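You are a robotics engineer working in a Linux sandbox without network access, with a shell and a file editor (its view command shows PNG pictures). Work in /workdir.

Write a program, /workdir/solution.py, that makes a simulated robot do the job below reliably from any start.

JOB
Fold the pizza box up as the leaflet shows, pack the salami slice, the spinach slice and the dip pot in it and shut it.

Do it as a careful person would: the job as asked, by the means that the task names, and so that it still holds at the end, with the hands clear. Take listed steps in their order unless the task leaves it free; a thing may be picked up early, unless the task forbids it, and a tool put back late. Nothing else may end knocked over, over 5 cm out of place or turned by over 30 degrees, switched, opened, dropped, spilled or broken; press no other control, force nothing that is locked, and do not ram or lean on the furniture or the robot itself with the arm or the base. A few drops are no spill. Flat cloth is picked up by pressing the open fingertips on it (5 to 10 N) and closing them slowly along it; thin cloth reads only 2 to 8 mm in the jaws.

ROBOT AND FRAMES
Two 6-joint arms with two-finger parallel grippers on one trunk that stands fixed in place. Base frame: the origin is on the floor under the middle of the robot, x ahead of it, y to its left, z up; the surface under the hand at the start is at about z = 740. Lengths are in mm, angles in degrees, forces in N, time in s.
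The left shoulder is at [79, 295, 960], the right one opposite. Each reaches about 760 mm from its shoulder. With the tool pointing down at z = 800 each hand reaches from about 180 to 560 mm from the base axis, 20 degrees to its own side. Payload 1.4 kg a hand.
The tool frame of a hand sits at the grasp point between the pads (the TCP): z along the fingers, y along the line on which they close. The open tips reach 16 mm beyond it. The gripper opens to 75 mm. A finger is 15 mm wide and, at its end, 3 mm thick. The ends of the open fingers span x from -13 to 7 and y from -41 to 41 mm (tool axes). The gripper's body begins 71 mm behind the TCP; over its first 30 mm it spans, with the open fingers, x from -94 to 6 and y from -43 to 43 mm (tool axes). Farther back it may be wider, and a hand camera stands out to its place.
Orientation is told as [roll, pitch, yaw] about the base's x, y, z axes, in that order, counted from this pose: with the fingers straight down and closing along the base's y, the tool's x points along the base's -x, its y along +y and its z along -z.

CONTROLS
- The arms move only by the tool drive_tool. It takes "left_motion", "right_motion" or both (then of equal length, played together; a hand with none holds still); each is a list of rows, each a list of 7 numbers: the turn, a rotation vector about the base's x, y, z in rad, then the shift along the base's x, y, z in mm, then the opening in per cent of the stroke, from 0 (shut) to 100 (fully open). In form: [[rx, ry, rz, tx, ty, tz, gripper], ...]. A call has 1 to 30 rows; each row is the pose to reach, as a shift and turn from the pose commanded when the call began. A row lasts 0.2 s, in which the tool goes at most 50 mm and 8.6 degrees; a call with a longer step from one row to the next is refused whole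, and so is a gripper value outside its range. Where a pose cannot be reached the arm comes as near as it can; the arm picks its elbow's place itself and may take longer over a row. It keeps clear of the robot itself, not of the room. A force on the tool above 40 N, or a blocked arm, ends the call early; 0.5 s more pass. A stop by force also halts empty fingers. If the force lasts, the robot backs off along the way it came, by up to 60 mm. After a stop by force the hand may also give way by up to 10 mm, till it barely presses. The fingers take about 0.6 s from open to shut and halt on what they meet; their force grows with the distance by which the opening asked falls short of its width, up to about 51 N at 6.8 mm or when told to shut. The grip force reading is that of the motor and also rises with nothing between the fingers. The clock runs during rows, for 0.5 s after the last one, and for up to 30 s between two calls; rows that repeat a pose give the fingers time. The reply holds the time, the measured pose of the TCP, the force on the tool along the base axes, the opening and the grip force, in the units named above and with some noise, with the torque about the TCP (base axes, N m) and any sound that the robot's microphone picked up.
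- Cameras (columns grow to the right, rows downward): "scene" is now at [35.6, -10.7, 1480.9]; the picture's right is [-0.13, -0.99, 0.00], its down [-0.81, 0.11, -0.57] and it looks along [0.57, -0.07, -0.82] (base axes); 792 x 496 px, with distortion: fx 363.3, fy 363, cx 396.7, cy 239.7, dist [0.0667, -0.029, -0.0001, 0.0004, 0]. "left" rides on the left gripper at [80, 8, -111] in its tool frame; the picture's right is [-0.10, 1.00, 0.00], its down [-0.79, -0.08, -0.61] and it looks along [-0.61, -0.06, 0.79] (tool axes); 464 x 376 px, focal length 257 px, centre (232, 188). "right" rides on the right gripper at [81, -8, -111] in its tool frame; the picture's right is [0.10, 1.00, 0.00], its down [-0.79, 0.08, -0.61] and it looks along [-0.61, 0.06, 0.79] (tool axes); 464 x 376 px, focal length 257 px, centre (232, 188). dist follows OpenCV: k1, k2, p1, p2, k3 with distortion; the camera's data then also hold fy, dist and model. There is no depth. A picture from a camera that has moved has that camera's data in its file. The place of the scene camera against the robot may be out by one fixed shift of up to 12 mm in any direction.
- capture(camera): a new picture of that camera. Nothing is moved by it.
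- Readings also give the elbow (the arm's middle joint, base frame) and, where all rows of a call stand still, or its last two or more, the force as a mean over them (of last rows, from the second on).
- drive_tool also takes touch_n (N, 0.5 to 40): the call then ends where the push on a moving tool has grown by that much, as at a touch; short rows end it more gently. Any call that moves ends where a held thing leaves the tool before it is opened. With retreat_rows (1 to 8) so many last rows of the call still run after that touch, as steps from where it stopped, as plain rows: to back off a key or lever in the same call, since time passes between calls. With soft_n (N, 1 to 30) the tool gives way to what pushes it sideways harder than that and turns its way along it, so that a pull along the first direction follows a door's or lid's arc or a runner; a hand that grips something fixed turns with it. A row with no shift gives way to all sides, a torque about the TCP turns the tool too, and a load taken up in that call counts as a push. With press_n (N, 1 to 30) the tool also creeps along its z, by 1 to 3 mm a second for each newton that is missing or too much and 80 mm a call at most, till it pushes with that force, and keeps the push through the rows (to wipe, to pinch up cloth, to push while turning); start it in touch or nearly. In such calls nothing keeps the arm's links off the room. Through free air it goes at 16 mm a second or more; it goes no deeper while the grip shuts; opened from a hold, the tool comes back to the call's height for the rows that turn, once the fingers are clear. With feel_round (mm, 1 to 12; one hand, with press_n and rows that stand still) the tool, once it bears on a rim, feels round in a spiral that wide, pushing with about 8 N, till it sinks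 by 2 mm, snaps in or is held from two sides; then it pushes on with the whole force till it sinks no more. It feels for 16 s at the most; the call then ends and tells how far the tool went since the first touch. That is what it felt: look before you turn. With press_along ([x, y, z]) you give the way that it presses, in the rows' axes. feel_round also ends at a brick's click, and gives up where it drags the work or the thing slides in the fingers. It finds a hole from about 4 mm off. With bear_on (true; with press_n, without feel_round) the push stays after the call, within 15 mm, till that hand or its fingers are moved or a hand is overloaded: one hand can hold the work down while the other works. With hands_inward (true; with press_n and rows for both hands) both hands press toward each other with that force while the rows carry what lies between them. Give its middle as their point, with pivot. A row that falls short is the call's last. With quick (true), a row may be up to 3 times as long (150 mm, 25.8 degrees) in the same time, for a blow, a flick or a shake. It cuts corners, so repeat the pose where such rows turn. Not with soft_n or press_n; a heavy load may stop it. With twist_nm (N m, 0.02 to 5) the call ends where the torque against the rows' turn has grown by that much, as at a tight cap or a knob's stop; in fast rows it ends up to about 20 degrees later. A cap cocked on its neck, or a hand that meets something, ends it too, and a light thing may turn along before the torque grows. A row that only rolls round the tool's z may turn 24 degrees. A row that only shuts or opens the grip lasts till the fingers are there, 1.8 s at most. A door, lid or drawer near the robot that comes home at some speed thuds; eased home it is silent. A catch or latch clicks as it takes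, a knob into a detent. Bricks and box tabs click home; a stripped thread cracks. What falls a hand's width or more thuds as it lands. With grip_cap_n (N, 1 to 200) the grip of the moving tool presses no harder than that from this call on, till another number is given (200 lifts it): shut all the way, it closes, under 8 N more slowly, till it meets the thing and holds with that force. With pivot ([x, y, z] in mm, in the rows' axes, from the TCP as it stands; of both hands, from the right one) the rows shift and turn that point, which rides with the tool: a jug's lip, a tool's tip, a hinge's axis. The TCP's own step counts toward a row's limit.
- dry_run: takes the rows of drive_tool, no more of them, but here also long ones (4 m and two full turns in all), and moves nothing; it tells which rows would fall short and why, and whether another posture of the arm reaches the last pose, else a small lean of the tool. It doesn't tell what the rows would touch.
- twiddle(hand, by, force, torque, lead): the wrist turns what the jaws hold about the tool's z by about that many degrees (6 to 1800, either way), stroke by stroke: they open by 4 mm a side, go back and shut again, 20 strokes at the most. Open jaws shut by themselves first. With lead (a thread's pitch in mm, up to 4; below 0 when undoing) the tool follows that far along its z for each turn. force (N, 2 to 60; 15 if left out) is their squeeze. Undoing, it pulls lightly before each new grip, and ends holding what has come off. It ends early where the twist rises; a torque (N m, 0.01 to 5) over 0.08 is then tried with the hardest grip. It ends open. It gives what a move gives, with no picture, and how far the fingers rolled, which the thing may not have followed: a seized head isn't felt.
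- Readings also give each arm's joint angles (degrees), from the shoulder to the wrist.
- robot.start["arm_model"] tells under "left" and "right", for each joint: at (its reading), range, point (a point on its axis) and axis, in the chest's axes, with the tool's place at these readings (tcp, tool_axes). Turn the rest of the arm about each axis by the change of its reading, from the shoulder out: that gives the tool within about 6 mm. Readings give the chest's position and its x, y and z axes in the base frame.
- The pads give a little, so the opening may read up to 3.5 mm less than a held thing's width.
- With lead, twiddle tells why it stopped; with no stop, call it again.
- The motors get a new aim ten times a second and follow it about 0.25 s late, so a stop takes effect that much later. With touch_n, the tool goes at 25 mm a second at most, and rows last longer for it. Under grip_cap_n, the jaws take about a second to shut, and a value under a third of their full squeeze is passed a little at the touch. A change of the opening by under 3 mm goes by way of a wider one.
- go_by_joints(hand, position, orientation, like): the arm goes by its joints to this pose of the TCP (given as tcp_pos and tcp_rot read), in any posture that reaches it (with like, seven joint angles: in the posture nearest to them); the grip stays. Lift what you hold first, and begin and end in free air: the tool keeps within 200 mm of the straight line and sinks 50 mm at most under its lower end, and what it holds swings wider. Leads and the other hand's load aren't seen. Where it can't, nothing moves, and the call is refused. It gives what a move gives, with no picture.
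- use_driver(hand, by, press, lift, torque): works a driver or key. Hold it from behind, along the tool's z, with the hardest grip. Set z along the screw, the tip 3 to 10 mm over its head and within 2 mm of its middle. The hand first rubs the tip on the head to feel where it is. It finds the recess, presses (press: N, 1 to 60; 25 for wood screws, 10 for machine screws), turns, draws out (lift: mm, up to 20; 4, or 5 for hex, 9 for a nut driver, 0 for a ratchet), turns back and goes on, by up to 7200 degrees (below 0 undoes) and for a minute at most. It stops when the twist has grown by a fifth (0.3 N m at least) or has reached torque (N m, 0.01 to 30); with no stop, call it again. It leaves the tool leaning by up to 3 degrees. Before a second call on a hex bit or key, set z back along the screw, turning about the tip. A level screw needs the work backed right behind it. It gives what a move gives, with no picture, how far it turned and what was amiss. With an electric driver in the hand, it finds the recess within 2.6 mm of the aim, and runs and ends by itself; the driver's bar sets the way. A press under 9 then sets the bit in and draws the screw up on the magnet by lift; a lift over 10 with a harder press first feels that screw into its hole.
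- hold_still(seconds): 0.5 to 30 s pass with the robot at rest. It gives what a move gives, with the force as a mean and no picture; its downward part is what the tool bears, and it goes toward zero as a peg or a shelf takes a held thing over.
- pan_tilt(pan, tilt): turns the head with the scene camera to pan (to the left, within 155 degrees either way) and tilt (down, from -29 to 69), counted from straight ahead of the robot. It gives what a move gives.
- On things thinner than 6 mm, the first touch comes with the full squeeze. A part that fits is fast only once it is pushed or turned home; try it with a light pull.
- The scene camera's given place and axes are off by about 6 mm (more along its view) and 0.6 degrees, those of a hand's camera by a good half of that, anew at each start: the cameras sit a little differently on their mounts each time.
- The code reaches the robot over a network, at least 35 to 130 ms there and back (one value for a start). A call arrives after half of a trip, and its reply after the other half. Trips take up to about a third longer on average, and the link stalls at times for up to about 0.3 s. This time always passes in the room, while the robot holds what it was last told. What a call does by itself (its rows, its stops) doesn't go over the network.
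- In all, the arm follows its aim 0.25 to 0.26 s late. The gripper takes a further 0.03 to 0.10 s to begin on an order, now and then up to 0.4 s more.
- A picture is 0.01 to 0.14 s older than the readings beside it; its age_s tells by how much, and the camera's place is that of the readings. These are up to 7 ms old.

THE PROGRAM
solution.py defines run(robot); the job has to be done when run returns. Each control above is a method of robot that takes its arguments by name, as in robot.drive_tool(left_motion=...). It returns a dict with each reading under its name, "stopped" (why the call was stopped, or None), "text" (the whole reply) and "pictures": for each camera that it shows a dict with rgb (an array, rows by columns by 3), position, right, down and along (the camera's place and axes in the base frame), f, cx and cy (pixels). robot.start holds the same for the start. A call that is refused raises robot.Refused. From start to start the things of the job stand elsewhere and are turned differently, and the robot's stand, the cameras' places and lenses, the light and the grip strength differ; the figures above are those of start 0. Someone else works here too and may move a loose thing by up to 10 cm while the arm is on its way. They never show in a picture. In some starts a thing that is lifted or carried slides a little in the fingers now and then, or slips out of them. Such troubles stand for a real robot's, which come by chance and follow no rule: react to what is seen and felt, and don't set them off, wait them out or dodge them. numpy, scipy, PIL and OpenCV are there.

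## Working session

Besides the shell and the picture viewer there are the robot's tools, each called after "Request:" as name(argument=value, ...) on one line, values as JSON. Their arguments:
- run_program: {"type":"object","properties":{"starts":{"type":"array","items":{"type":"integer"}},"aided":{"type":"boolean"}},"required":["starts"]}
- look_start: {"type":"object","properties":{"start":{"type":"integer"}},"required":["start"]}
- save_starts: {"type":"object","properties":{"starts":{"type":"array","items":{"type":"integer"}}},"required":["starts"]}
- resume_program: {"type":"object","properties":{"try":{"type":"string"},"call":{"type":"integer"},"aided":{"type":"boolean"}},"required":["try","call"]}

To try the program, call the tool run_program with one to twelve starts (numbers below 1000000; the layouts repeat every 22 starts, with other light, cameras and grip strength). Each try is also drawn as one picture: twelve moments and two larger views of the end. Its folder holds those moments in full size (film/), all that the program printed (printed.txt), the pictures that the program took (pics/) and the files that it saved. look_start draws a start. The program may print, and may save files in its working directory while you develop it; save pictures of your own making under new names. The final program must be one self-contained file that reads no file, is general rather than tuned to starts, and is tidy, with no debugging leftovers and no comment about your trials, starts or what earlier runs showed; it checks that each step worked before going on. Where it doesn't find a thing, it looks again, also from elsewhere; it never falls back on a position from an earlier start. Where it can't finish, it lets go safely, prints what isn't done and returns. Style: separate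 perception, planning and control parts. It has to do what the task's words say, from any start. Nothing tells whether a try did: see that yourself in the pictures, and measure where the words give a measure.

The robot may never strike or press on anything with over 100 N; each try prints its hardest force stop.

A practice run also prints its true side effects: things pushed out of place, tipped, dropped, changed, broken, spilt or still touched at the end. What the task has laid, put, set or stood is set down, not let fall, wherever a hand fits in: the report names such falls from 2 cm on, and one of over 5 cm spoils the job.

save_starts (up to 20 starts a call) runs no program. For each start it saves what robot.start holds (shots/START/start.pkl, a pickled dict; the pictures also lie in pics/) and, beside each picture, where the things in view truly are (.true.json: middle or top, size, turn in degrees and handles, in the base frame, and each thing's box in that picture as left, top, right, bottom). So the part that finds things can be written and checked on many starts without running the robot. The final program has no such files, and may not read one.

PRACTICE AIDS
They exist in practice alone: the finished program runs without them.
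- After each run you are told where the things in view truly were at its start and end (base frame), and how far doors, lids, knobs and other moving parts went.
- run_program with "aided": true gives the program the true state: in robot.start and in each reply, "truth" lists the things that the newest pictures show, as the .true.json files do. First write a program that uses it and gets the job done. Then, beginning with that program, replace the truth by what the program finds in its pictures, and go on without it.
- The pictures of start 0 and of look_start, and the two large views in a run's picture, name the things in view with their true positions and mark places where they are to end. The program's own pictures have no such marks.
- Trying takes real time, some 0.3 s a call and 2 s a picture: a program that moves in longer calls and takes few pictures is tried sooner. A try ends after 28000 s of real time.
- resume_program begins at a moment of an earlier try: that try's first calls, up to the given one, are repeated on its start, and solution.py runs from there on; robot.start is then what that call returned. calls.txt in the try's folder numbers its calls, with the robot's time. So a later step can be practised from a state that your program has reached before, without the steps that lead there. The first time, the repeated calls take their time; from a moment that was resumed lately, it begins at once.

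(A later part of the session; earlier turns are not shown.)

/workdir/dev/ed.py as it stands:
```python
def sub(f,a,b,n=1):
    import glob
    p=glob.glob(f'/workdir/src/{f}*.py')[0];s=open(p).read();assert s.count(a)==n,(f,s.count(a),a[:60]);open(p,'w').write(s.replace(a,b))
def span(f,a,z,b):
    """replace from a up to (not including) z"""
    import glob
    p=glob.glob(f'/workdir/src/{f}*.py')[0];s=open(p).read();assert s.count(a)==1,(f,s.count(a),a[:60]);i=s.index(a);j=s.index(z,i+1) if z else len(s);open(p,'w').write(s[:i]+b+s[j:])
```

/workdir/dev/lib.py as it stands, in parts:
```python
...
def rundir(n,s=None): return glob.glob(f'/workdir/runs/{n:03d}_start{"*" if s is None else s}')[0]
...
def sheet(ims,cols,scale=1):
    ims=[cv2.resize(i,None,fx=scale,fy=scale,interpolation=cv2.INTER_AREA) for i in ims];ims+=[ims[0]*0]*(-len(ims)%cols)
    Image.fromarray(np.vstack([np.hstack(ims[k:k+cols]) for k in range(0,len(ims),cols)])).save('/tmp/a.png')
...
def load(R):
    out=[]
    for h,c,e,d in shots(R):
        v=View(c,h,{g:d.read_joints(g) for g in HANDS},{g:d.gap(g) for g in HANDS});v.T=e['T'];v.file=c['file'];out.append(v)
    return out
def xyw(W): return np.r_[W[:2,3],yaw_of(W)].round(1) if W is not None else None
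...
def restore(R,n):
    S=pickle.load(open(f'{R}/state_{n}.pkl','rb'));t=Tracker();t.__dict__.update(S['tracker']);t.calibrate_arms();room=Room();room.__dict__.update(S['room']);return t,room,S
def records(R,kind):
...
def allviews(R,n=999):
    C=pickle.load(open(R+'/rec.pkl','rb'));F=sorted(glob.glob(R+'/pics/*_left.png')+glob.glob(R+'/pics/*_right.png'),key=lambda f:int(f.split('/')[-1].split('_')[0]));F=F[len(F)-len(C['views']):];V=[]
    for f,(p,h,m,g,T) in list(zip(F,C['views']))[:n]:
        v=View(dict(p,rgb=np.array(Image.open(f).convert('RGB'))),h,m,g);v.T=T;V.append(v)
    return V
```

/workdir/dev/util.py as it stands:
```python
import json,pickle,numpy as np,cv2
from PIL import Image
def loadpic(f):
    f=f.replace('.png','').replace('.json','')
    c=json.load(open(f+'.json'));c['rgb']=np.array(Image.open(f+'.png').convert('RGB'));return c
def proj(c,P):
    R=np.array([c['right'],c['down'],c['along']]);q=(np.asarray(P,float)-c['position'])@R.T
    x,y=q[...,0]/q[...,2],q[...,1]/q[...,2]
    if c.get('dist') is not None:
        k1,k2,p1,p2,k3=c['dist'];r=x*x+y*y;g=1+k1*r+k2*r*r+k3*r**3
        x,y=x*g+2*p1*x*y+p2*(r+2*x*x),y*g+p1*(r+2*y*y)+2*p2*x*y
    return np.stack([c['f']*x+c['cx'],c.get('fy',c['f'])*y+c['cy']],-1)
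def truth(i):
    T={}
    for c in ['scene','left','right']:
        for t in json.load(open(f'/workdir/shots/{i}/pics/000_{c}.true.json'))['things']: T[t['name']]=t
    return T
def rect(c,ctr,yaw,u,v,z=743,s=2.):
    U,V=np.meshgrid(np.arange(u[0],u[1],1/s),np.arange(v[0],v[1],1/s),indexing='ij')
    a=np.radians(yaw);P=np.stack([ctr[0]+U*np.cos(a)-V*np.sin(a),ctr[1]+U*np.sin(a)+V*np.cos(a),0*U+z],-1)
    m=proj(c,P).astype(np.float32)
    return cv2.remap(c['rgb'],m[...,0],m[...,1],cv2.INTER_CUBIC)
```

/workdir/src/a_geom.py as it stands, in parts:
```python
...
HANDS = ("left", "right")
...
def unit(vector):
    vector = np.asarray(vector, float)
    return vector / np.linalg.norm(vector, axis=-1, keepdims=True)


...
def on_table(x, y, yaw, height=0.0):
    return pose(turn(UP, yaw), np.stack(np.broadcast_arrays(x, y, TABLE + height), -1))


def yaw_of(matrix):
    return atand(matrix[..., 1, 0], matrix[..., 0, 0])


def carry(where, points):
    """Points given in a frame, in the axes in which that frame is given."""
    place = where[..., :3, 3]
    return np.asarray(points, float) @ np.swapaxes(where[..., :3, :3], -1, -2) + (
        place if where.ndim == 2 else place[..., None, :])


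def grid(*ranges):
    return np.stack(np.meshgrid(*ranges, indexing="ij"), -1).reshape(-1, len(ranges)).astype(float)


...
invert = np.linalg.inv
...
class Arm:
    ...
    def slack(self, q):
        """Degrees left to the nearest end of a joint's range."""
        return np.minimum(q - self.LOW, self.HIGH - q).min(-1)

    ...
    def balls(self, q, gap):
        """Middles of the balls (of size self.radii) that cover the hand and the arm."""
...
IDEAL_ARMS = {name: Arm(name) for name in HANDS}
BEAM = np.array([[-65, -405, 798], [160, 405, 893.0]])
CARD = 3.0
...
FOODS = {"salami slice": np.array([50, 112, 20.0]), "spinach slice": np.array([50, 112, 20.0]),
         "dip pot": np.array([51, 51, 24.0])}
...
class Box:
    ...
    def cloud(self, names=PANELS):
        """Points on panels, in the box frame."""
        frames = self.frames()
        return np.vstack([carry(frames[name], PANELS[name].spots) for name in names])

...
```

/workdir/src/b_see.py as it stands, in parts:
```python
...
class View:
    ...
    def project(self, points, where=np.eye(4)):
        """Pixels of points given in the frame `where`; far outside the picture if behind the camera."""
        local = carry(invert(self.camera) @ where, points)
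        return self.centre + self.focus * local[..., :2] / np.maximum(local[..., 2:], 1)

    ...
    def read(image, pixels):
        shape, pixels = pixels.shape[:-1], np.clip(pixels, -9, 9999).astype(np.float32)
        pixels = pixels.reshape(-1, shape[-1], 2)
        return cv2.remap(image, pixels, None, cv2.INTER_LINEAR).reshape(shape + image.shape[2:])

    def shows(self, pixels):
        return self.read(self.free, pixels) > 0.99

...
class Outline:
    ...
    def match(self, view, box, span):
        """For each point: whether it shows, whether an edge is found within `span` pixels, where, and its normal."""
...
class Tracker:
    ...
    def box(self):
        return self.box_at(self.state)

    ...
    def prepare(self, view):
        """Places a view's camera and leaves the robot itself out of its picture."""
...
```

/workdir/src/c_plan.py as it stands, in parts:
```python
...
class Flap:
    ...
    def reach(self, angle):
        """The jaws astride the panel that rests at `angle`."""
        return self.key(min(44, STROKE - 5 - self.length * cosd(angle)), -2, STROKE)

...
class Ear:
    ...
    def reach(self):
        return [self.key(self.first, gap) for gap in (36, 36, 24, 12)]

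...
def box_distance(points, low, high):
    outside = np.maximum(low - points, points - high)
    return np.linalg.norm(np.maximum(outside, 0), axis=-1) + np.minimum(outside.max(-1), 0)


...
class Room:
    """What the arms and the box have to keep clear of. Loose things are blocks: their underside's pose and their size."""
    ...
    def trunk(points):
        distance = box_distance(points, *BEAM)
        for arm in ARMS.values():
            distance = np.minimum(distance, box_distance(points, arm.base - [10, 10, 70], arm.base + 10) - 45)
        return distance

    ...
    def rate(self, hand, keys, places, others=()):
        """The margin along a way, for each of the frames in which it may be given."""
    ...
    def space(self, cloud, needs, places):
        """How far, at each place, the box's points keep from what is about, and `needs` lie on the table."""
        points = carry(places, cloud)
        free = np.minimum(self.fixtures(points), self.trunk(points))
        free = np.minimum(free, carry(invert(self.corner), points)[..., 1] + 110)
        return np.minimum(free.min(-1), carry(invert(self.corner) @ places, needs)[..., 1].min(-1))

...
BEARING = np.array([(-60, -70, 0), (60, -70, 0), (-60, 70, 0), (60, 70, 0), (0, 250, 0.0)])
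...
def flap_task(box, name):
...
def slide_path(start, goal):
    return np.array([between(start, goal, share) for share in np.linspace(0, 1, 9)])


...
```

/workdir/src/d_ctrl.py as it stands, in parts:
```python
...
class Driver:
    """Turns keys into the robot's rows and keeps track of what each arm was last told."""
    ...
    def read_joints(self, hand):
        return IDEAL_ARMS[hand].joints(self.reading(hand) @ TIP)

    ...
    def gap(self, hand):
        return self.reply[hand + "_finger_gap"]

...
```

```bash
cd /workdir/dev; sed -n 128,224p ../src/a_geom.py; cat > q.py <<'E'
from lib import *
import re
for R in sorted(glob.glob('/workdir/runs/088_*')):
    L=pickle.load(open(R+'/log.pkl','rb'))
    for l in open(R+'/log.txt'):
        m=re.match(r'(\d+) .* (left|right) hand out of reach.*short by ([\d.]+) mm and ([\d.]+)',l)
        if m:
            n,h=int(m[1]),m[2];e=[x for x in L if x['n']==n][0];d=Driver.__new__(Driver);d.reply=e['o'];q=d.read_joints(h);a=IDEAL_ARMS[h];b=a.balls(q,20)
            c=Room.trunk(b)-a.radii;k=c.argmin();print(R[-2:],n,h[0],m[3],m[4],q.round(),'ball',k,b[k].round(),'clear %.0f'%c[k],'slack %.0f'%a.slack(q))
E
./py q.py
```

```text
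    balls += [(x, y, -96, 14, 0) for x in (-84, -44, -5) for y in (-29, 0, 29)]
    balls += [(-44, 0, z, 32, 0) for z in (-128, -160, -192)]
    balls += [(88, 8 * side, -133, 20, 0), (25, 3 * side, -137, 9, 0), (52, 5 * side, -137, 9, 0)]
    return np.array(balls, float)


class Arm:
    """One arm's kinematics. Poses are those of the point between the fingertips."""

    LOW = np.array([-148, -88, 28, -88, 2, -118.0])
    HIGH = np.array([173, 118, 175, 88, 178, 118.0])
    STIFFNESS = np.radians([80, 80, 80, 10, 10, 10.0]) * 1000
    UPPER, FORE, BEND, WRIST = 264.0, 252.24, 13.76, 74.1
    HAND = np.array([43.9, 0, 182.3])
    WEIGHT_AT = np.array([[-44, 0, -130.0]])
    ERROR_SPREADS = np.array([0.45, 0.4, 0.5, 2.7, 1.6, 1.6, 2, 1.5, 1.5, 0.25, 0.2, 0.25, 0.3, 0.3, 0.3])
    STAND_SHIFTS = np.array([[5.1, 1, 4.6, 4, -0.9, -0.3], [1.4, 1.4, -0.2, 0, -2, 0.7], [-1.7, -1.6, -0.2, -0.4, 0.5, 0.1]])

    def __init__(self, name):
        self.name = name
        self.side = 1.0 if name == "left" else -1.0
        self.base = np.array([60, 300 * self.side, 960.0])
        self.offsets, self.flex, self.stand = np.zeros(6), np.zeros(6), shift(self.base)
        self.shape = hand_balls(self.side)
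        self.radii = np.r_[self.shape[:, 3], 33, 33, 30, [37] * 9, 50, [38] * 4]

    def calibrate(self, errors):
        """Takes in how the real arm differs from what its motors tell: six joint offsets, a shift
        and a tilt of its stand (the shift goes with the offsets), and the wrist's sag."""
        self.offsets = errors[:6]
        moved = self.STAND_SHIFTS @ self.offsets * [1, self.side, 1] + errors[6:9] - 2.4 * UP
        self.stand = pose(turn(Y, errors[9] - 1.07), self.base + moved)
        self.flex = np.array([0, 0.13, 0.12, 0.65 + errors[10], 1.1 + errors[11], 0]) / 100

    def chain(self, q):
        """The tip's pose, and a point on each joint's axis and that axis, at joint angles q."""
        q, s = np.asarray(q, float), self.side
        swing = self.stand[:3, :3] @ turn(UP, -s * q[..., 0])
        upper, fore, wrist = (swing @ turn(Y, q[..., 1:k].sum(-1)) for k in (2, 3, 4))
        hand = wrist @ turn(X, -s * (q[..., 4] - 90)) @ turn(UP, -s * q[..., 5])
        shoulder = self.stand[:3, 3] + 20 * swing[..., 0]
        elbow = shoulder + self.UPPER * upper[..., 2]
        pitch = elbow + fore @ np.array([-60, 0, 245.0])
        yaw = pitch + self.WRIST * wrist[..., 2]
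        points = np.stack([self.stand[:3, 3] + 0 * shoulder, shoulder, elbow, pitch, yaw, yaw], -2)
        axes = np.stack([-s * swing[..., 2], *[swing[..., 1]] * 3, -s * wrist[..., 0], -s * hand[..., 2]], -2)
        return pose(hand, yaw + hand @ self.HAND), points, axes

    def forward(self, q):
        return self.chain(q)[0]

    def joints(self, tip):
        """Joint angles for a tip pose; beyond reach the elbow comes out below its range."""
        tip = invert(self.stand) @ tip
        s, axes = self.side, tip[..., :3, :3]
        centre = tip[..., :3, 3] - axes @ self.HAND
        swing = atand(centre[..., 1], centre[..., 0])
        axes = turn(UP, -swing) @ axes
        pitch = atand(axes[..., 0, 2], axes[..., 2, 2]) % 360
        lean = np.degrees(np.arcsin(np.clip(axes[..., 1, 2], -1, 1)))
        axes = turn(X, lean) @ turn(Y, -pitch) @ axes
        roll = atand(axes[..., 1, 0], axes[..., 0, 0])
        out = np.hypot(centre[..., 0], centre[..., 1]) - 20 - self.WRIST * sind(pitch)
        rise = centre[..., 2] - self.WRIST * cosd(pitch)
        stretch = (out ** 2 + rise ** 2 - self.UPPER ** 2 - self.FORE ** 2) / (2 * self.UPPER * self.FORE)
        bend = np.degrees(np.arccos(np.clip(stretch, -1, 1)))
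        lift = atand(out, rise) - atand(self.FORE * sind(bend), self.UPPER + self.FORE * cosd(bend))
        elbow = bend + self.BEND - 40 * np.maximum(stretch - 1, 0)
        return np.stack([-s * swing, lift, elbow, pitch - lift - elbow, 90 + s * lean, -s * roll], -1)

    def slack(self, q):
        """Degrees left to the nearest end of a joint's range."""
        return np.minimum(q - self.LOW, self.HIGH - q).min(-1)

    def aim(self, q, force=NOWHERE, point=NOWHERE):
        """The angles to ask of the motors so that the soft joints stand at q and exert a force at a point."""
        tip, points, axes = self.chain(q)
        sag = -self.flex * np.cross(axes, carry(tip, self.WEIGHT_AT) - points)[..., 2]
        levers = np.cross(axes, point[..., None, :] - points)
        return q - self.offsets - sag + (levers * force[..., None, :]).sum(-1) / self.STIFFNESS

    def from_motors(self, angles):
        q = angles + self.offsets
        return q + angles - self.aim(q)

    def balls(self, q, gap):
        """Middles of the balls (of size self.radii) that cover the hand and the arm."""
        tip, points, axes = self.chain(q)
        local = self.shape[:, :3] + np.asarray(gap, float)[..., None, None] * self.shape[:, 4:] * Y
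        hand = local @ np.swapaxes(tip[..., :3, :3], -1, -2) + tip[..., None, :3, 3]
        shoulder, elbow, pitch, yaw = (points[..., k, :] for k in (1, 2, 3, 4))
        rest = [yaw + self.side * d * axes[..., 4, :] for d in (45, 75, 0)]
        rest += [pitch + d * axes[..., 3, :] for d in (-12, 12)]
        rest += [pitch + t * (elbow - pitch) for t in np.linspace(0.13, 1, 8)]
        rest += [elbow + t * (shoulder - elbow) for t in (0.14, 0.28, 0.41, 0.53)]
        return np.concatenate([hand, np.stack(rest, -2)], -2)

22 658 l 15.0 0.0 [-50.  37. 125.  47.  59. -30.] ball 26 [124. 433. 874.] clear 8 slack 41
22 698 l 12.0 0.0 [-50.  37. 124.  47.  59. -30.] ball 26 [123. 434. 872.] clear 9 slack 41
22 739 l 12.0 0.0 [-50.  38. 123.  47.  59. -31.] ball 26 [125. 437. 870.] clear 12 slack 41
22 781 l 11.0 0.0 [-51.  38. 124.  47.  59. -30.] ball 26 [122. 435. 871.] clear 10 slack 41
22 824 l 13.0 0.0 [-51.  38. 124.  47.  59. -31.] ball 26 [121. 435. 871.] clear 10 slack 41
22 865 l 12.0 0.0 [-51.  38. 124.  47.  59. -30.] ball 26 [123. 436. 871.] clear 11 slack 41
25 735 l 6.0 0.0 [-52.  42. 121.  44.  57. -35.] ball 26 [123. 449. 844.] clear 24 slack 44
25 766 l 7.0 0.0 [-54.  42. 123.  44.  57. -35.] ball 26 [116. 449. 846.] clear 24 slack 44
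25 798 l 6.0 0.0 [-53.  42. 122.  44.  57. -35.] ball 26 [117. 449. 846.] clear 24 slack 44
25 832 l 13.0 1.0 [-53.  42. 122.  44.  57. -35.] ball 26 [119. 449. 846.] clear 24 slack 44
25 866 l 8.0 0.0 [-54.  41. 123.  44.  58. -35.] ball 26 [116. 449. 846.] clear 24 slack 44
28 862 l 5.0 0.0 [-52.  44. 118.  49.  55. -32.] ball 26 [134. 448. 855.] clear 23 slack 39
28 899 l 5.0 0.0 [-52.  44. 119.  49.  55. -33.] ball 26 [129. 448. 854.] clear 23 slack 39
28 931 l 10.0 0.0 [-53.  43. 119.  49.  55. -33.] ball 26 [126. 448. 856.] clear 23 slack 39
28 964 l 10.0 0.0 [-53.  43. 119.  48.  55. -33.] ball 26 [126. 448. 854.] clear 23 slack 40
28 995 l 5.0 0.0 [-53.  43. 120.  49.  55. -33.] ball 26 [125. 448. 857.] clear 23 slack 39
28 1028 l 5.0 0.0 [-53.  43. 119.  48.  55. -33.] ball 26 [126. 448. 856.] clear 23 slack 40
35 851 l 3.0 0.0 [-52.  42. 121.  45.  58. -34.] ball 26 [125. 449. 847.] clear 24 slack 43
35 882 l 6.0 0.0 [-53.  42. 123.  44.  59. -35.] ball 26 [117. 448. 847.] clear 23 slack 44
35 887 r 19.0 4.0 [ 72.  47.  83.  39. 108. -95.] ball 16 [189. 118. 855.] clear 15 slack 23
35 921 l 6.0 0.0 [-53.  42. 123.  44.  59. -34.] ball 26 [117. 448. 848.] clear 23 slack 44
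35 926 r 20.0 4.0 [ 73.  48.  82.  40. 110. -95.] ball 16 [183. 125. 857.] clear 9 slack 23
35 961 l 6.0 0.0 [-52.  42. 122.  45.  59. -34.] ball 26 [119. 448. 850.] clear 23 slack 43
35 966 r 16.0 3.0 [ 73.  47.  82.  39. 110. -95.] ball 16 [184. 123. 857.] clear 10 slack 23
```

```bash
cd /workdir/dev; cat > q.py <<'E'
from lib import *
out=[]
for R in sorted(glob.glob('/workdir/runs/0[678]*')):
    try: L=pickle.load(open(R+'/log.pkl','rb'))
    except Exception: continue
    for e in L:
        d=Driver.__new__(Driver);d.reply=e['o']
        for h in HANDS:
            q=d.read_joints(h);a=IDEAL_ARMS[h];b=a.balls(q,d.gap(h));c=box_distance(b,*BEAM)-a.radii;k=c.argmin()
            if c[k]<26: out.append((round(c[k]),int(k),*(b[k]/10).round().astype(int).tolist(),R[-11:].strip('/')))
for o in sorted(set(out))[:45]: print(o,end=' ')
E
./py q.py; echo; ./lf 88 24 315 350
```

```text
(4, 13, 17, 10, 91, '088_start28') (5, 13, 17, 10, 91, '088_start28') (6, 13, 17, 10, 91, '088_start28') (6, 13, 18, 10, 91, '088_start28') (7, 13, 18, 10, 91, '088_start28') (8, 13, 18, 10, 91, '088_start28') (8, 26, 12, 43, 87, '088_start22') (9, 13, 16, 11, 92, '088_start35') (9, 16, 18, 13, 86, '088_start35') (9, 26, 12, 43, 87, '088_start22') (10, 8, 18, 18, 90, '088_start28') (10, 13, 16, 10, 92, '088_start35') (10, 13, 17, 10, 92, '088_start35') (10, 16, 18, 12, 86, '088_start35') (10, 26, 12, 44, 87, '088_start22') (11, 26, 12, 44, 87, '088_start22') (12, 8, 18, 15, 90, '074_start2') (12, 8, 19, 15, 90, '074_start2') (12, 8, 19, 15, 90, '080_start2') (12, 8, 19, 17, 90, '088_start28') (12, 26, 12, 44, 87, '088_start22') (13, 1, 17, 5, 91, '086_start2') (13, 8, 19, 15, 90, '074_start2') (13, 8, 19, 18, 90, '088_start28') (13, 26, 19, 5, 89, '088_start26') (14, 8, 19, 11, 90, '088_start37')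 (14, 8, 19, 15, 82, '074_start2') (14, 8, 19, 15, 90, '080_start2') (14, 26, 19, 5, 89, '088_start26') (14, 26, 19, 6, 88, '088_start26') (14, 26, 19, 6, 89, '088_start26') (15, 8, 19, 11, 89, '088_start37') (15, 8, 19, 15, 82, '074_start2') (15, 8, 19, 18, 81, '088_start28') (15, 8, 19, 18, 82, '088_start28') (15, 16, 19, 12, 85, '088_start35') (15, 26, 19, 5, 88, '088_start26') (15, 26, 19, 5, 89, '088_start26') (16, 8, 19, -4, 82, '088_start37') (16, 8, 19, 11, 89, '088_start37') (16, 8, 19, 15, 81, '080_start2') (16, 8, 19, 15, 82, '074_start2') (16, 8, 19, 15, 82, '080_start2') (16, 8, 19, 15, 90, '074_start2') (16, 8, 19, 20, 89, '088_start25') 
== 315 roll the front wall clock 723
A right 12.4 cost 4.0 2s
R 317 l91/94~1 err -0,0,0.0
R 320 r113/128~1 err 0,1,0.1
324 l g0/39 F1,1,16 @1,40,3 r g0/34 F7,-4,0 @-35,-82,85 ls=83 rs=79 fw=87 lfe=89 wt=7 rfe=89 iw=32
325 l g0/40 F1,0,16 @1,41,3 r g13/15 F-7,-1,21 @-38,-89,49 rs=83 fw=89 lfe=90 wt=14 rfe=90 iw=112
326 l g0/40 F0,1,15 @1,40,3 r g12/23 F-6,-1,22 @-37,-87,49 ls=84 rs=84 fw=91 lfe=91 wt=13 rfe=91 iw=115
327 l g0/39 F1,1,16 @1,41,3 r g11/15 F-3,-1,14 @-37,-89,31 ls=87 rs=87 fw=90 lfe=90 wt=48 rfe=90 iw=123
328 l g0/39 F-1,-1,0 @-3,38,5 r g17/7 F1,-1,1 @-43,-87,6 pb=344,144,46 wt=45 iw=124 stopped in row 8 (right hand): the force on the tool passed its limit at 40 N 
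PRINT Trying to roll the front wall: a move ended early: stopped in row 8 (right hand): the force on the tool passed its limit at 40 N .
329 r g49/10 F6,2,-10 @-47,-72,65 pb=342,116,41/13 bw=2 ls=84 l=10 rs=84 fw=72 lfe=87 wt=17 rfe=87 iw=95
330 l g0/39 F1,0,0 @15,63,108 pb=337,113,43/13 ls=85 l=9 rs=85 fw=71 wt=16 iw=96
331 r g48/6 F0,1,0 @-57,-46,324 pb=373,-255,-1/46 ls=84 rs=84 fw=40 lfe=84 wt=18 rfe=80
332 pb=375,-256,-1/46 fw=41
333 l g75/0 F-1,0,0 @47,396,191 l=2
337 r g75/0 F-1,0,-1 @228,-260,177 pb=415,-363,149 heard: thud
TROUBLE the box cannot be made out
== 348 roll the front wall clock 878
A right 12.1 cost 4.0 3s
R 351 l0/232~0 r0/240~0 l0/0~0 r0/85~0 l0/164~0 r0/141~0 r0/85~0 l0/0~0 r0/85~0 r0/14~0 r0/178~0 r0/70~0 l0/99~0 r0/100~0 r0/15~0 l0/0~0 r0/80~0 l0/104~0 l0/36~0 r0/12~0 
PRINT Trying to roll the front wall: the box is not where it was.
```

```bash
cd /workdir/dev; ALL=1 W=150 ./lf 88 37 851 890 | grep -v "^[0-9]* [lr] g75/. F[-0-9,]* @[-0-9,]*$"
```

```text
== 851 pack3 clock 1806
A left 10.3 cost 2.0 0s
852 r g0/36 F2,-1,-1 @-6,-142,96
R 853 r50/89~1 err -3,-0,-1.3
854 r g0/36 F-3,0,2 @-4,-117,41
855 r g0/35 F1,-1,0 @-6,-115,38
856 r g0/36 F2,-1,0 @-8,-101,34
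857 l g0/37 F0,0,2 @8,293,36
858 l g0/37 F0,9,9 @-1,107,43 r g0/36 F-2,-4,1 @-7,-98,34 pb=375,22,20 lfe=91 lbe=91 bw=91 rbe=91 l=55
859 l g0/38 F1,2,13 @-2,107,42 r g0/36 F2,-3,0 @-7,-99,34 lfe=90
860 l g0/37 F0,3,12 @-2,107,42 r g0/36 F-1,0,-1 @-7,-140,90
861 r g75/0 F0,-1,1 @-56,-44,277 pb=375,21,20 bw=90
863 r g75/0 F0,1,1 @-17,-119,254 pb=376,20,20
865 r g75/0 F1,0,1 @-131,-65,229 pb=377,18,20
M 866 r69/128~0 r57/88~0 r69/128~2 r53/83~2 r69/128~0 r57/88~0 r123/175~0 err -3,2,-0.3 l 55(55) lf 58(59)
867 r g36/0 F-2,0,0 @47,-137,137 l=54
868 l g0/38 F-1,2,12 @-1,108,42 r g36/0 F-4,-1,-1 @48,-124,131 pb=377,17,20
869 r g36/0 F6,-1,2 @48,-123,128
870 l g0/37 F-1,5,11 @0,107,42 r g35/0 F0,-4,2 @47,-95,27 l=77 lf=107
871 l g0/37 F-1,4,9 @-2,8,61 r g36/0 F-1,-2,2 @48,-96,25 bw=87 l=87 rlw=98 lf=106 llw=98
872 l g0/37 F0,1,8 @-2,8,60 r g36/0 F3,0,0 @30,-128,98 lbe=90 l=88 lf=90
873 lbe=89 l=89
874 l g0/37 F0,-3,0 @-3,12,120
875 l g0/37 F-1,0,-3 @41,292,328
M 881 r155/213~0 r135/155~8 err -4,-0,-0.4 bw 88(87) l 91(89) lf 63(90)
PRINT The box is folded, packed and shut.
```

```bash
cd /workdir/dev; ./lf 88 37 752 851 | grep -v "^R\|^M\|^[0-9]* [lr] g75"; grep "^F\|pack" ../runs/088_start38/log.txt | tail -22; tail -5 ../runs/088_start24/printed.txt
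```

```text
== 752 pack0 clock 1582
F 754 dip 1 430,-233,-121.4 err -4,-3,-100.4
A right 8.5 cost 0.0 0s
F 756 dip 1 431,-232,-121.4 err -4,-1,-100.4
F 772 dip 1 434,-72,-79.1 err -4,-0,-101.1
== 772 pack1 clock 1627
F 774 spi 1 507,-275,145.4 err -4,-6,179.4
A right 9.1 cost 2.5 0s
F 776 spi 1 512,-273,-33.8 err -1,-0,0.2
781 r g34/0 F7,0,0 @51,-94,77 pb=409,-10,24 bw=27 stopped in row 23 (right hand): the held thing left the tool; the commanded pose is now the measured one
782 r g0/39 F-1,-1,0 @42,7,69 pb=407,-8,25 wt=77 iw=102 bw=26 rbe=88
TROUBLE the food is not in the jaws
== 783 pack1 clock 1650
F 786 spi 1 None
F 788 spi 2 515,-101,-11.0 err 8,10,-12.0
ST 8.8 390,60,20.0
SL left [-92.23975806   0.          31.49087791] 9 390,60,20.0
TROUBLE the box is not where it was
== 792 pack1 clock 1672
F 798 spi 1 500,-131,-170.6 err -8,-19,-171.6
ST 11.0 370,20,20.0
SL left [-92.25318165   0.          31.4905438 ] 9 370,20,20.0
803 l g2/49 F0,1,1 @-95,0,29 pb=406,-8,25
804 l g24/0 F0,0,-2 @-97,1,96 pb=375,23,21
A right 10.9 cost 1.5 7s
F 811 spi 1 493,-117,-167.4 err -3,-6,179.6
F 829 spi 1 324,18,23.0 err 3,-4,-180.0
== 829 pack2 clock 1757
F 832 sal 1 587,-319,-27.4 err -2,-1,0.6
A right 8.9 cost 2.3 0s
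F 834 sal 1 589,-318,-27.4 err -2,-0,0.6
F 851 sal 1 403,58,-159.9 err -3,-3,-179.9
== 851 pack3 clock 1806
A left 10.3 cost 2.0 0s
FIX 241,-440,-91.0 726,36,-92.6 550,-278,-97.4 -9,-9,-0.4
F 18 sal 8 472,-275,-3.8 err -0,-3,-179.8
F 18 spi 8 561,-287,-12.2 err 0,-2,177.8
F 18 dip 8 651,-294,-97.4 err -2,-1,79.6
F 20 sal 1 471,-278,175.8 err 1,0,-0.2
F 22 spi 1 562,-288,169.4 err -1,-1,-0.6
F 24 dip 1 648,-295,-97.4 err 1,-0,79.6
== 815 pack0 clock 1845
F 818 sal 1 471,-276,176.2 err 2,-2,0.2
F 820 sal 1 472,-280,176.2 err 0,2,0.2
F 837 sal 1 382,-37,-171.4 err 0,-1,-179.4
== 837 pack1 clock 1898
F 839 spi 1 562,-288,170.6 err -1,-1,0.6
F 841 spi 1 562,-285,-9.4 err -1,-4,-179.4
F 857 spi 1 468,-25,-171.3 err -2,-0,0.7
== 857 pack2 clock 1940
F 859 dip 1 651,-293,-97.4 err -2,-2,79.6
F 861 dip 1 653,-293,-97.4 err -4,-1,79.6
F 880 dip 1 432,-107,-10.5 err -1,-0,80.5
== 880 pack3 clock 1990
PRINT The box is folded, packed and shut.
Not done: roll the front wall, and what comes after it (the box cannot be made out).
```

```bash
cd /workdir/dev; cat > q.py <<'E'
from lib import *
ims=[]
for s in (37,38):
    rs=list(records(rundir(88,s),'food'))
    for n,t,views,a in (rs[-1],rs[-2],rs[-3] if s==38 else rs[-5]): ims.append(np.clip(views()[-1].rgb*185,0,255).astype(np.uint8)[:280]);print(n,a[0])
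sheet(ims,3)
E
./py q.py
```

```text
851 salami slice
834 salami slice
811 spinach slice
880 dip pot
861 dip pot
859 dip pot
```

View /tmp/a.png

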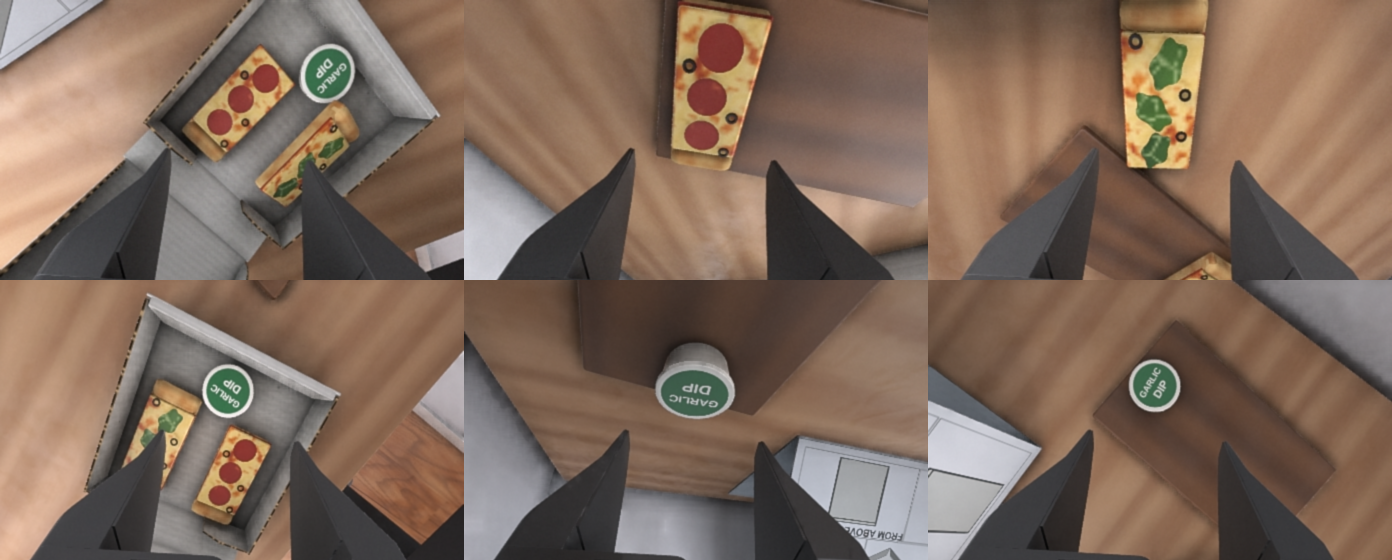

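```bash
cd /workdir/dev; cat > fd.py <<'E'
"""fd.py RUN START FOOD FROM TO : true food pose in the box frame per call"""
from lib import *
r,s,f,a,b=sys.argv[1:];L=pickle.load(open(rundir(int(r),s)+'/log.pkl','rb'));name=[n for n in FOODS if n.startswith(f)][0];last=None
for e in L:
    if int(a)<=e['n']<=int(b):
        T=e['T'];B=on_table(*T['pizza box']['centre'][:2],T['pizza box']['yaw']);t=T[name];d=Driver.__new__(Driver);d.reply=e['o']
        o=(carry(invert(B),t['centre']).round().tolist(),round(t['yaw']-yaw_of(B)),t.get('tilt'),T['pizza box']['centre'][:2])
        if o!=last: print(e['n'],*o,[round(d.gap(h)) for h in HANDS])
        last=o
E
./py fd.py 88 37 spi 770 884; ./py fd.py 88 37 dip 756 884; ./py fd.py 88 38 sal 820 860;./py fd.py 88 38 spi 840 860; ./py fd.py 88 38 dip 861 910; grep -n "^78[01]" ../runs/088_start37/calls.txt | cut -c1-200
```

```text
770 [-1.0, -271.0, 20.0] 35 0 [417.0, -20.0] [74, 75]
780 [-2.0, -269.0, 20.0] 36 0 [417.0, -20.0] [74, 51]
781 [43.0, -134.0, 41.0] 58 32 [409.0, -10.0] [74, 34]
782 [47.0, -136.0, 41.0] 66 31 [407.0, -8.0] [74, 0]
803 [47.0, -136.0, 40.0] 66 31 [406.0, -8.0] [2, 75]
804 [64.0, -168.0, 10.0] 82 0 [375.0, 23.0] [24, 75]
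816 [63.0, -168.0, 10.0] 82 0 [375.0, 23.0] [75, 50]
817 [-42.0, 2.0, 73.0] -98 1 [375.0, 23.0] [75, 50]
818 [-43.0, 12.0, 72.0] -91 1 [375.0, 23.0] [75, 50]
820 [-43.0, 11.0, 75.0] -91 0 [375.0, 23.0] [75, 50]
821 [-42.0, 12.0, 26.0] -91 12 [375.0, 23.0] [75, 50]
822 [-47.0, 9.0, 25.0] -88 31 [375.0, 23.0] [75, 58]
858 [-48.0, 9.0, 24.0] -88 30 [375.0, 22.0] [0, 0]
860 [-47.0, 9.0, 24.0] -88 30 [375.0, 22.0] [0, 0]
861 [-47.0, 9.0, 24.0] -88 30 [375.0, 21.0] [0, 75]
863 [-47.0, 10.0, 24.0] -88 30 [376.0, 20.0] [0, 75]
865 [-47.0, 10.0, 24.0] -88 30 [377.0, 18.0] [0, 75]
867 [-48.0, 9.0, 24.0] -88 29 [377.0, 18.0] [0, 36]
868 [-47.0, 10.0, 24.0] -88 29 [377.0, 17.0] [0, 36]
870 [-47.0, 9.0, 24.0] -88 29 [377.0, 17.0] [0, 35]
871 [-47.0, 10.0, 24.0] -88 29 [377.0, 17.0] [0, 36]
872 [-46.0, 8.0, 13.0] -92 0 [377.0, 17.0] [0, 36]
756 [-59.0, -204.0, 22.0] 48 0 [417.0, -20.0] [74, 75]
760 [-61.0, -204.0, 22.0] 48 0 [417.0, -20.0] [74, 49]
761 [-2.0, -56.0, 77.0] 90 0 [417.0, -20.0] [74, 49]
763 [0.0, -55.0, 80.0] 91 0 [417.0, -20.0] [74, 49]
765 [1.0, -55.0, 18.0] 91 0 [417.0, -20.0] [74, 49]
766 [1.0, -55.0, 15.0] 91 0 [417.0, -20.0] [74, 59]
781 [2.0, -55.0, 15.0] 91 0 [409.0, -10.0] [74, 34]
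782 [2.0, -56.0, 15.0] 90 0 [407.0, -8.0] [74, 0]
803 [2.0, -56.0, 15.0] 90 0 [406.0, -8.0] [2, 75]
804 [1.0, -55.0, 15.0] 90 0 [375.0, 23.0] [24, 75]
821 [1.0, -55.0, 15.0] 91 0 [375.0, 23.0] [75, 50]
822 [2.0, -55.0, 15.0] 91 0 [375.0, 23.0] [75, 58]
858 [2.0, -55.0, 15.0] 91 0 [375.0, 22.0] [0, 0]
859 [2.0, -56.0, 15.0] 91 0 [375.0, 22.0] [0, 0]
861 [2.0, -55.0, 15.0] 91 0 [375.0, 21.0] [0, 75]
863 [2.0, -55.0, 15.0] 91 0 [376.0, 20.0] [0, 75]
865 [2.0, -55.0, 15.0] 91 0 [377.0, 18.0] [0, 75]
867 [2.0, -56.0, 15.0] 91 0 [377.0, 18.0] [0, 36]
868 [2.0, -55.0, 15.0] 91 0 [377.0, 17.0] [0, 36]
870 [3.0, -56.0, 15.0] 91 0 [377.0, 17.0] [0, 35]
871 [3.0, -55.0, 15.0] 91 0 [377.0, 17.0] [0, 36]
872 [2.0, -60.0, 19.0] 91 12 [377.0, 17.0] [0, 36]
873 [3.0, -60.0, 22.0] 91 25 [377.0, 17.0] [0, 36]
820 [14.0, -221.0, 20.0] -102 0 [427.0, -61.0] [74, 75]
824 [13.0, -220.0, 20.0] -102 0 [427.0, -61.0] [74, 51]
825 [-44.0, 26.0, 77.0] 89 2 [427.0, -61.0] [74, 51]
827 [-42.0, 28.0, 76.0] 90 1 [427.0, -61.0] [74, 51]
828 [-42.0, 29.0, 77.0] 90 1 [427.0, -61.0] [74, 51]
829 [-42.0, 29.0, 77.0] 90 2 [427.0, -61.0] [74, 51]
830 [-41.0, 31.0, 17.0] 90 1 [427.0, -61.0] [74, 51]
831 [-41.0, 31.0, 13.0] 90 0 [427.0, -61.0] [74, 58]
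846 [-41.0, 30.0, 13.0] 90 0 [422.0, -53.0] [74, 50]
840 [101.0, -244.0, 20.0] -108 0 [427.0, -61.0] [74, 74]
846 [42.0, 17.0, 67.0] -91 6 [422.0, -53.0] [74, 50]
848 [45.0, 18.0, 73.0] -91 6 [422.0, -53.0] [74, 50]
849 [45.0, 18.0, 74.0] -91 6 [422.0, -53.0] [74, 50]
850 [48.0, 20.0, 16.0] -91 7 [422.0, -53.0] [74, 50]
851 [48.0, 20.0, 13.0] -91 0 [422.0, -53.0] [74, 58]
861 [186.0, -275.0, 22.0] -96 0 [422.0, -53.0] [74, 75]
866 [187.0, -275.0, 22.0] -96 0 [422.0, -53.0] [74, 50]
867 [2.0, -61.0, 72.0] -10 1 [422.0, -53.0] [74, 50]
869 [-1.0, -55.0, 75.0] -9 2 [422.0, -53.0] [74, 50]
870 [0.0, -56.0, 76.0] -10 2 [422.0, -53.0] [74, 50]
871 [1.0, -56.0, 78.0] -9 2 [422.0, -53.0] [74, 50]
872 [1.0, -56.0, 77.0] -9 2 [422.0, -53.0] [74, 50]
873 [2.0, -56.0, 16.0] -10 2 [422.0, -53.0] [74, 50]
874 [1.0, -56.0, 15.0] -10 0 [422.0, -53.0] [74, 59]
890 [1.0, -55.0, 15.0] -10 0 [423.0, -56.0] [0, 0]
892 [1.0, -55.0, 15.0] -10 0 [423.0, -57.0] [0, 74]
894 [1.0, -56.0, 15.0] -10 0 [423.0, -57.0] [0, 74]
896 [1.0, -56.0, 15.0] -10 0 [423.0, -58.0] [0, 36]
898 [1.0, -55.0, 15.0] -10 0 [423.0, -59.0] [0, 36]
899 [1.0, -56.0, 15.0] -10 0 [424.0, -59.0] [0, 35]
901 [1.0, -57.0, 15.0] -11 0 [423.0, -60.0] [0, 36]
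902 [0.0, -57.0, 15.0] -11 0 [423.0, -60.0] [0, 36]
780:780 1640.0 s drive_tool
781:781 1645.1 s drive_tool
```

```bash
cd /workdir/dev; for p in "25 339 385" "22 276 324" "35 401 446" "28 314 363" "37 327 364" "38 0 999" "26 0 999"; do set -- $p; echo "-- $1"; ./lf 88 $1 $2 $3 | awk '/roll the/{f=1} /back ear/{f=0} f' | grep "^A\|^[0-9]* l.* r g.*\(wt\|iw\)=\|click" | sed 's/ [lr] g0\/[0-9]* F[-0-9,]* @[-0-9]*,[-0-9]*,[0-5]\b//; s/ [lr]\(s\|fe\)=[0-9]*//g' | cut -c1-90; done; ALL=1 ./lf 88 38 900 909 | grep -v g75
```

```text
-- 25
A right 14.6 cost 4.0 1s
348 r g0/40 F-8,-2,0 @-34,-78,92 fw=86 wt=7 iw=30
349 r g24/47 F-5,-1,12 @-36,-83,31 fw=89 wt=29 iw=115
350 l g0/42 F0,-1,1 @-50,41,6 r g11/7 F8,1,-1 @-42,-89,6 fw=90 wt=56 iw=122 stopped in row
372 l g0/42 F1,-1,24 @74,-89,49 pb=335,203,41 wt=81 iw=100 heard: click, click
-- 22
A right 14.9 cost 4.0 2s
286 r g0/36 F4,-1,2 @-37,-80,88 pb=326,188,43 fw=86 wt=7 iw=32
287 r g22/43 F-8,-2,13 @-38,-87,33 fw=90 wt=27 iw=116
288 r g14/36 F0,-2,3 @-45,-88,4 fw=91 wt=48 iw=124
289 l g0/36 F0,-1,1 @-52,65,6 r g11/9 F-4,-1,-1 @-46,-90,6 pb=328,187,43 wt=54 iw=123 stop
312 l g0/36 F-1,2,22 @76,-88,50 wt=80 heard: click, click
-- 35
A right 11.0 cost 4.0 2s
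410 r g0/42 F4,-1,0 @-35,-79,88 fw=85 wt=8 iw=36
411 r g23/48 F1,-3,15 @-40,-83,38 fw=90 wt=19 iw=115
412 l g0/43 F1,0,0 @-50,65,7 r g10/7 F1,0,0 @-40,-90,25 pb=396,138,39 wt=56 iw=121 stopped
413 l g0/43 F1,1,1 @-51,71,6 r g23/2 F1,0,0 @-43,-85,7 pb=401,134,39 wt=47 iw=116 stopped 
414 r g10/8 F-5,-2,5 @-44,-89,4 pb=398,138,39 wt=58 iw=121
435 l g0/43 F-1,1,23 @72,-85,47 wt=80 iw=101 heard: click, click
-- 28
A right 12.3 cost 4.0 1s
324 r g0/46 F-4,-1,1 @-34,-79,88 fw=87 wt=7 iw=32
325 r g22/49 F-8,-2,10 @-38,-86,28 fw=89 wt=32 iw=116
326 l g0/46 F0,-1,1 @-48,73,7 r g23/2 F0,0,1 @-44,-84,6 pb=396,174,40 fw=90 wt=45 iw=118 s
327 l g0/46 F1,-1,0 @-49,69,7 r g11/5 F6,0,0 @-45,-89,6 pb=395,177,40 wt=55 iw=122 stopped
351 l g0/46 F-2,2,23 @74,-83,49 wt=80 iw=100 heard: click, click
-- 37
A right 8.2 cost 4.0 8s
336 r g0/35 F-2,-4,2 @-35,-83,92 fw=85 wt=8 iw=28
337 r g10/7 F-1,0,6 @-44,-92,16 fw=90 wt=55 iw=121
338 r g10/8 F0,-1,4 @-46,-91,5 wt=57
355 l g0/39 F-2,2,22 @68,-89,49 wt=80 iw=100 heard: click, click
-- 38
A right 7.0 cost 0.0 8s
326 r g0/37 F-2,-2,0 @-1,-79,91 fw=86 wt=8 iw=29
327 r g24/46 F-4,-5,12 @-1,-85,30 fw=89 wt=27 iw=115
328 r g23/2 F3,4,-2 @4,-87,5 pb=393,56,-10 fw=90 wt=44 iw=118 stopped in row 15 (right han
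329 r g23/1 F1,0,0 @2,-85,5 pb=391,55,-9 wt=45 iw=116 stopped in row 17 (right hand): the 
331 r g13/3 F3,2,1 @1,-91,5 pb=392,58,-9 wt=55 iw=120 stopped in row 17 (right hand): the 
352 l g0/40 F2,1,23 @-56,-77,41 pb=391,59,-10 wt=80 iw=100 heard: click, click
-- 26
A right 5.4 cost 4.0 11s
394 r g0/41 F-3,-2,1 @-36,-79,89 fw=88 wt=6 iw=31
395 r g21/45 F-3,-1,12 @-39,-88,27 fw=90 wt=36 iw=117
396 r g12/25 F3,-2,4 @-46,-90,5 wt=53 iw=122
417 l g0/41 F-2,4,21 @76,-90,49 wt=80 iw=100 heard: click, click
900 l g0/39 F3,-2,10 @1,12,63 r g36/0 F-1,-2,0 @51,-93,23 bw=87 l=85 lf=105
901 l g0/40 F0,0,4 @1,12,54 r g36/0 F-1,0,0 @35,-124,98 pb=423,-60,9 l=91 rlw=100 lf=88
902 bw=88 l=94 lf=86
903 l g0/40 F-2,2,0 @0,14,123 ls=90
904 l g0/40 F0,0,2 @-67,367,331
905 r g74/0 F1,0,0 @-106,-25,193
907 r g74/0 F-2,0,-1 @6,-73,204
M 908 r185/248~0 r135/192~3 err -2,4,0.2 bw 89(88) l 110(94) lf 61(86) llw 99(92)
PRINT The box is folded, packed and shut.
909 r g74/0 F1,1,0 @-145,-218,327
```

```bash
cd /workdir/dev; pkill -f pm.py; cat /tmp/pm0.txt /tmp/pm1.txt | grep -v "^\(1\|20\|21\|10\|5\|7\) " | sed 's/^\([0-9]*\) .*|lf:/\1 lf:/; s/ROUTE-[0-9]*(-[^ ]*//g' | cut -c1-400; python3 - <<'E'
from ed import *
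sub('a','BEAM = np.array([[-65, -405, 798], [160, 405, 893.0]])','BEAM = np.array([[-65, -430, 798], [160, 430, 893.0]])')
E
./lf 88 26 490 520 | tail -4; cat > q.py <<'E'
from lib import *
t,room,S=restore(rundir(88,26),sorted(int(f.split('_')[-1][:-4]) for f in glob.glob(rundir(88,26)+'/state_*'))[-2]);box=t.box
task=flap_task(box,'lid flap');print(xyw(box.where),xyw(room.leaflet),xyw(room.things['board'][0]),xyw(room.corner))
places = on_table(*grid(np.arange(230, 700, 20), np.arange(-300, 400, 20), np.arange(0, 360, 10)).T)
sp=np.concatenate([room.space(task.cloud[::4],task.needs,p) for p in np.array_split(places,20)]);ok=sp>-8;P=places[ok];print(ok.sum())
r=np.max([room.rate(o.hand,o.keys,P) for o in task.options],0)
for k in np.argsort(-np.minimum(r,sp[ok]))[:25]:
    way=room.space(box.cloud(), BEARING[:4] / 2, slide_path(box.where, P[k]));print(xyw(P[k]),'%.0f %.0f'%(r[k],sp[ok][k]),way.min().round(),end=' | ')
E
./py q.py
```

```text
== 517 fold the lid flap clock 1265
ST -inf 330,140,50.0
TROUBLE there is no place for the box at which the hands can do it
PRINT Not done: fold the lid flap, and what comes after it (there is no place for the box at which the hands can do it).
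[350.6 163.2  49.5] [411.8 320.8 -41.4] [ 572.7  -95.9 -116.6] [ 564.  -356.6  -44.6]
653
[ 230.  300. -160.] 14 8 -37.0 | [230. 320.  40.] 13 8 7.0 | [230. 340.  50.] 8 8 7.0 | [230. 340.  40.] 19 8 2.0 | [ 230.  260. -160.] 14 8 -53.0 | [ 230.  240. -160.] 14 8 -62.0 | [ 250.  280. -160.] 14 8 -37.0 | [ 250.  260. -160.] 14 8 -45.0 | [ 230.  280. -160.] 14 8 -45.0 | [230. 300.  30.] 15 8 -5.0 | [ 230.  300. -140.] 6 6 -33.0 | [ 230.  280. -150.] 14 6 -44.0 | [ 230.  300. -150.] 15 6 -37.0 | [ 230.  320. -140.] 11 6 -27.0 | [230. 280.  30.] 6 8 -3.0 | [ 230.  320. -150.] 14 5 -29.0 | [ 250.  240. -160.] 14 5 -54.0 | [ 250.  320. -140.] 10 5 -21.0 | [250. 320.  40.] 13 5 -1.0 | [ 230.  340. -140.] 17 4 -21.0 | [230. 300.  40.] 4 8 7.0 | [250. 300.  40.] 4 8 4.0 | [270. 300.  40.] 4 3 -4.0 | [ 230.  280. -140.] 2 2 -40.0 | [ 250.  300. -140.] 1 8 -27.0 | 
```

```bash
cd /workdir/dev; cat > q.py <<'E'
from lib import *
ims=[]
for s in (37,26,28):
    R=rundir(88,s);t,room,S=restore(R,sorted(int(f.split('_')[-1][:-4]) for f in glob.glob(R+'/state_*'))[2]);t.leaflet=None
    V=[t.prepare(v) for v in allviews(R)]
    xs,ys=np.arange(-1800,50,2),np.arange(750,-50,-2);G=grid(ys,xs,[0])[:,[1,0,2]].reshape(len(ys),len(xs),3);im=np.zeros(G.shape,np.float32);best=np.zeros(G.shape[:2])
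    for v in V:
        p=v.project(G,room.corner);eye=carry(invert(room.corner),v.camera[:3,3]);w=v.shows(p)*unit(eye-G)[...,2];m=w>best;im[m]=v.read(v.rgb,p)[m];best=np.maximum(w,best)
    im=np.clip(im*185,0,255).astype(np.uint8)
    for x in range(-1800,1,200): cv2.putText(im,str(x),((x+1800)//2,395),0,.4,(255,255,0));cv2.line(im,((x+1800)//2,370),((x+1800)//2,385),(255,255,0))
    ims.append(im)
sheet(ims,1,.9)
E
./py q.py
```

```text
(no output)
```

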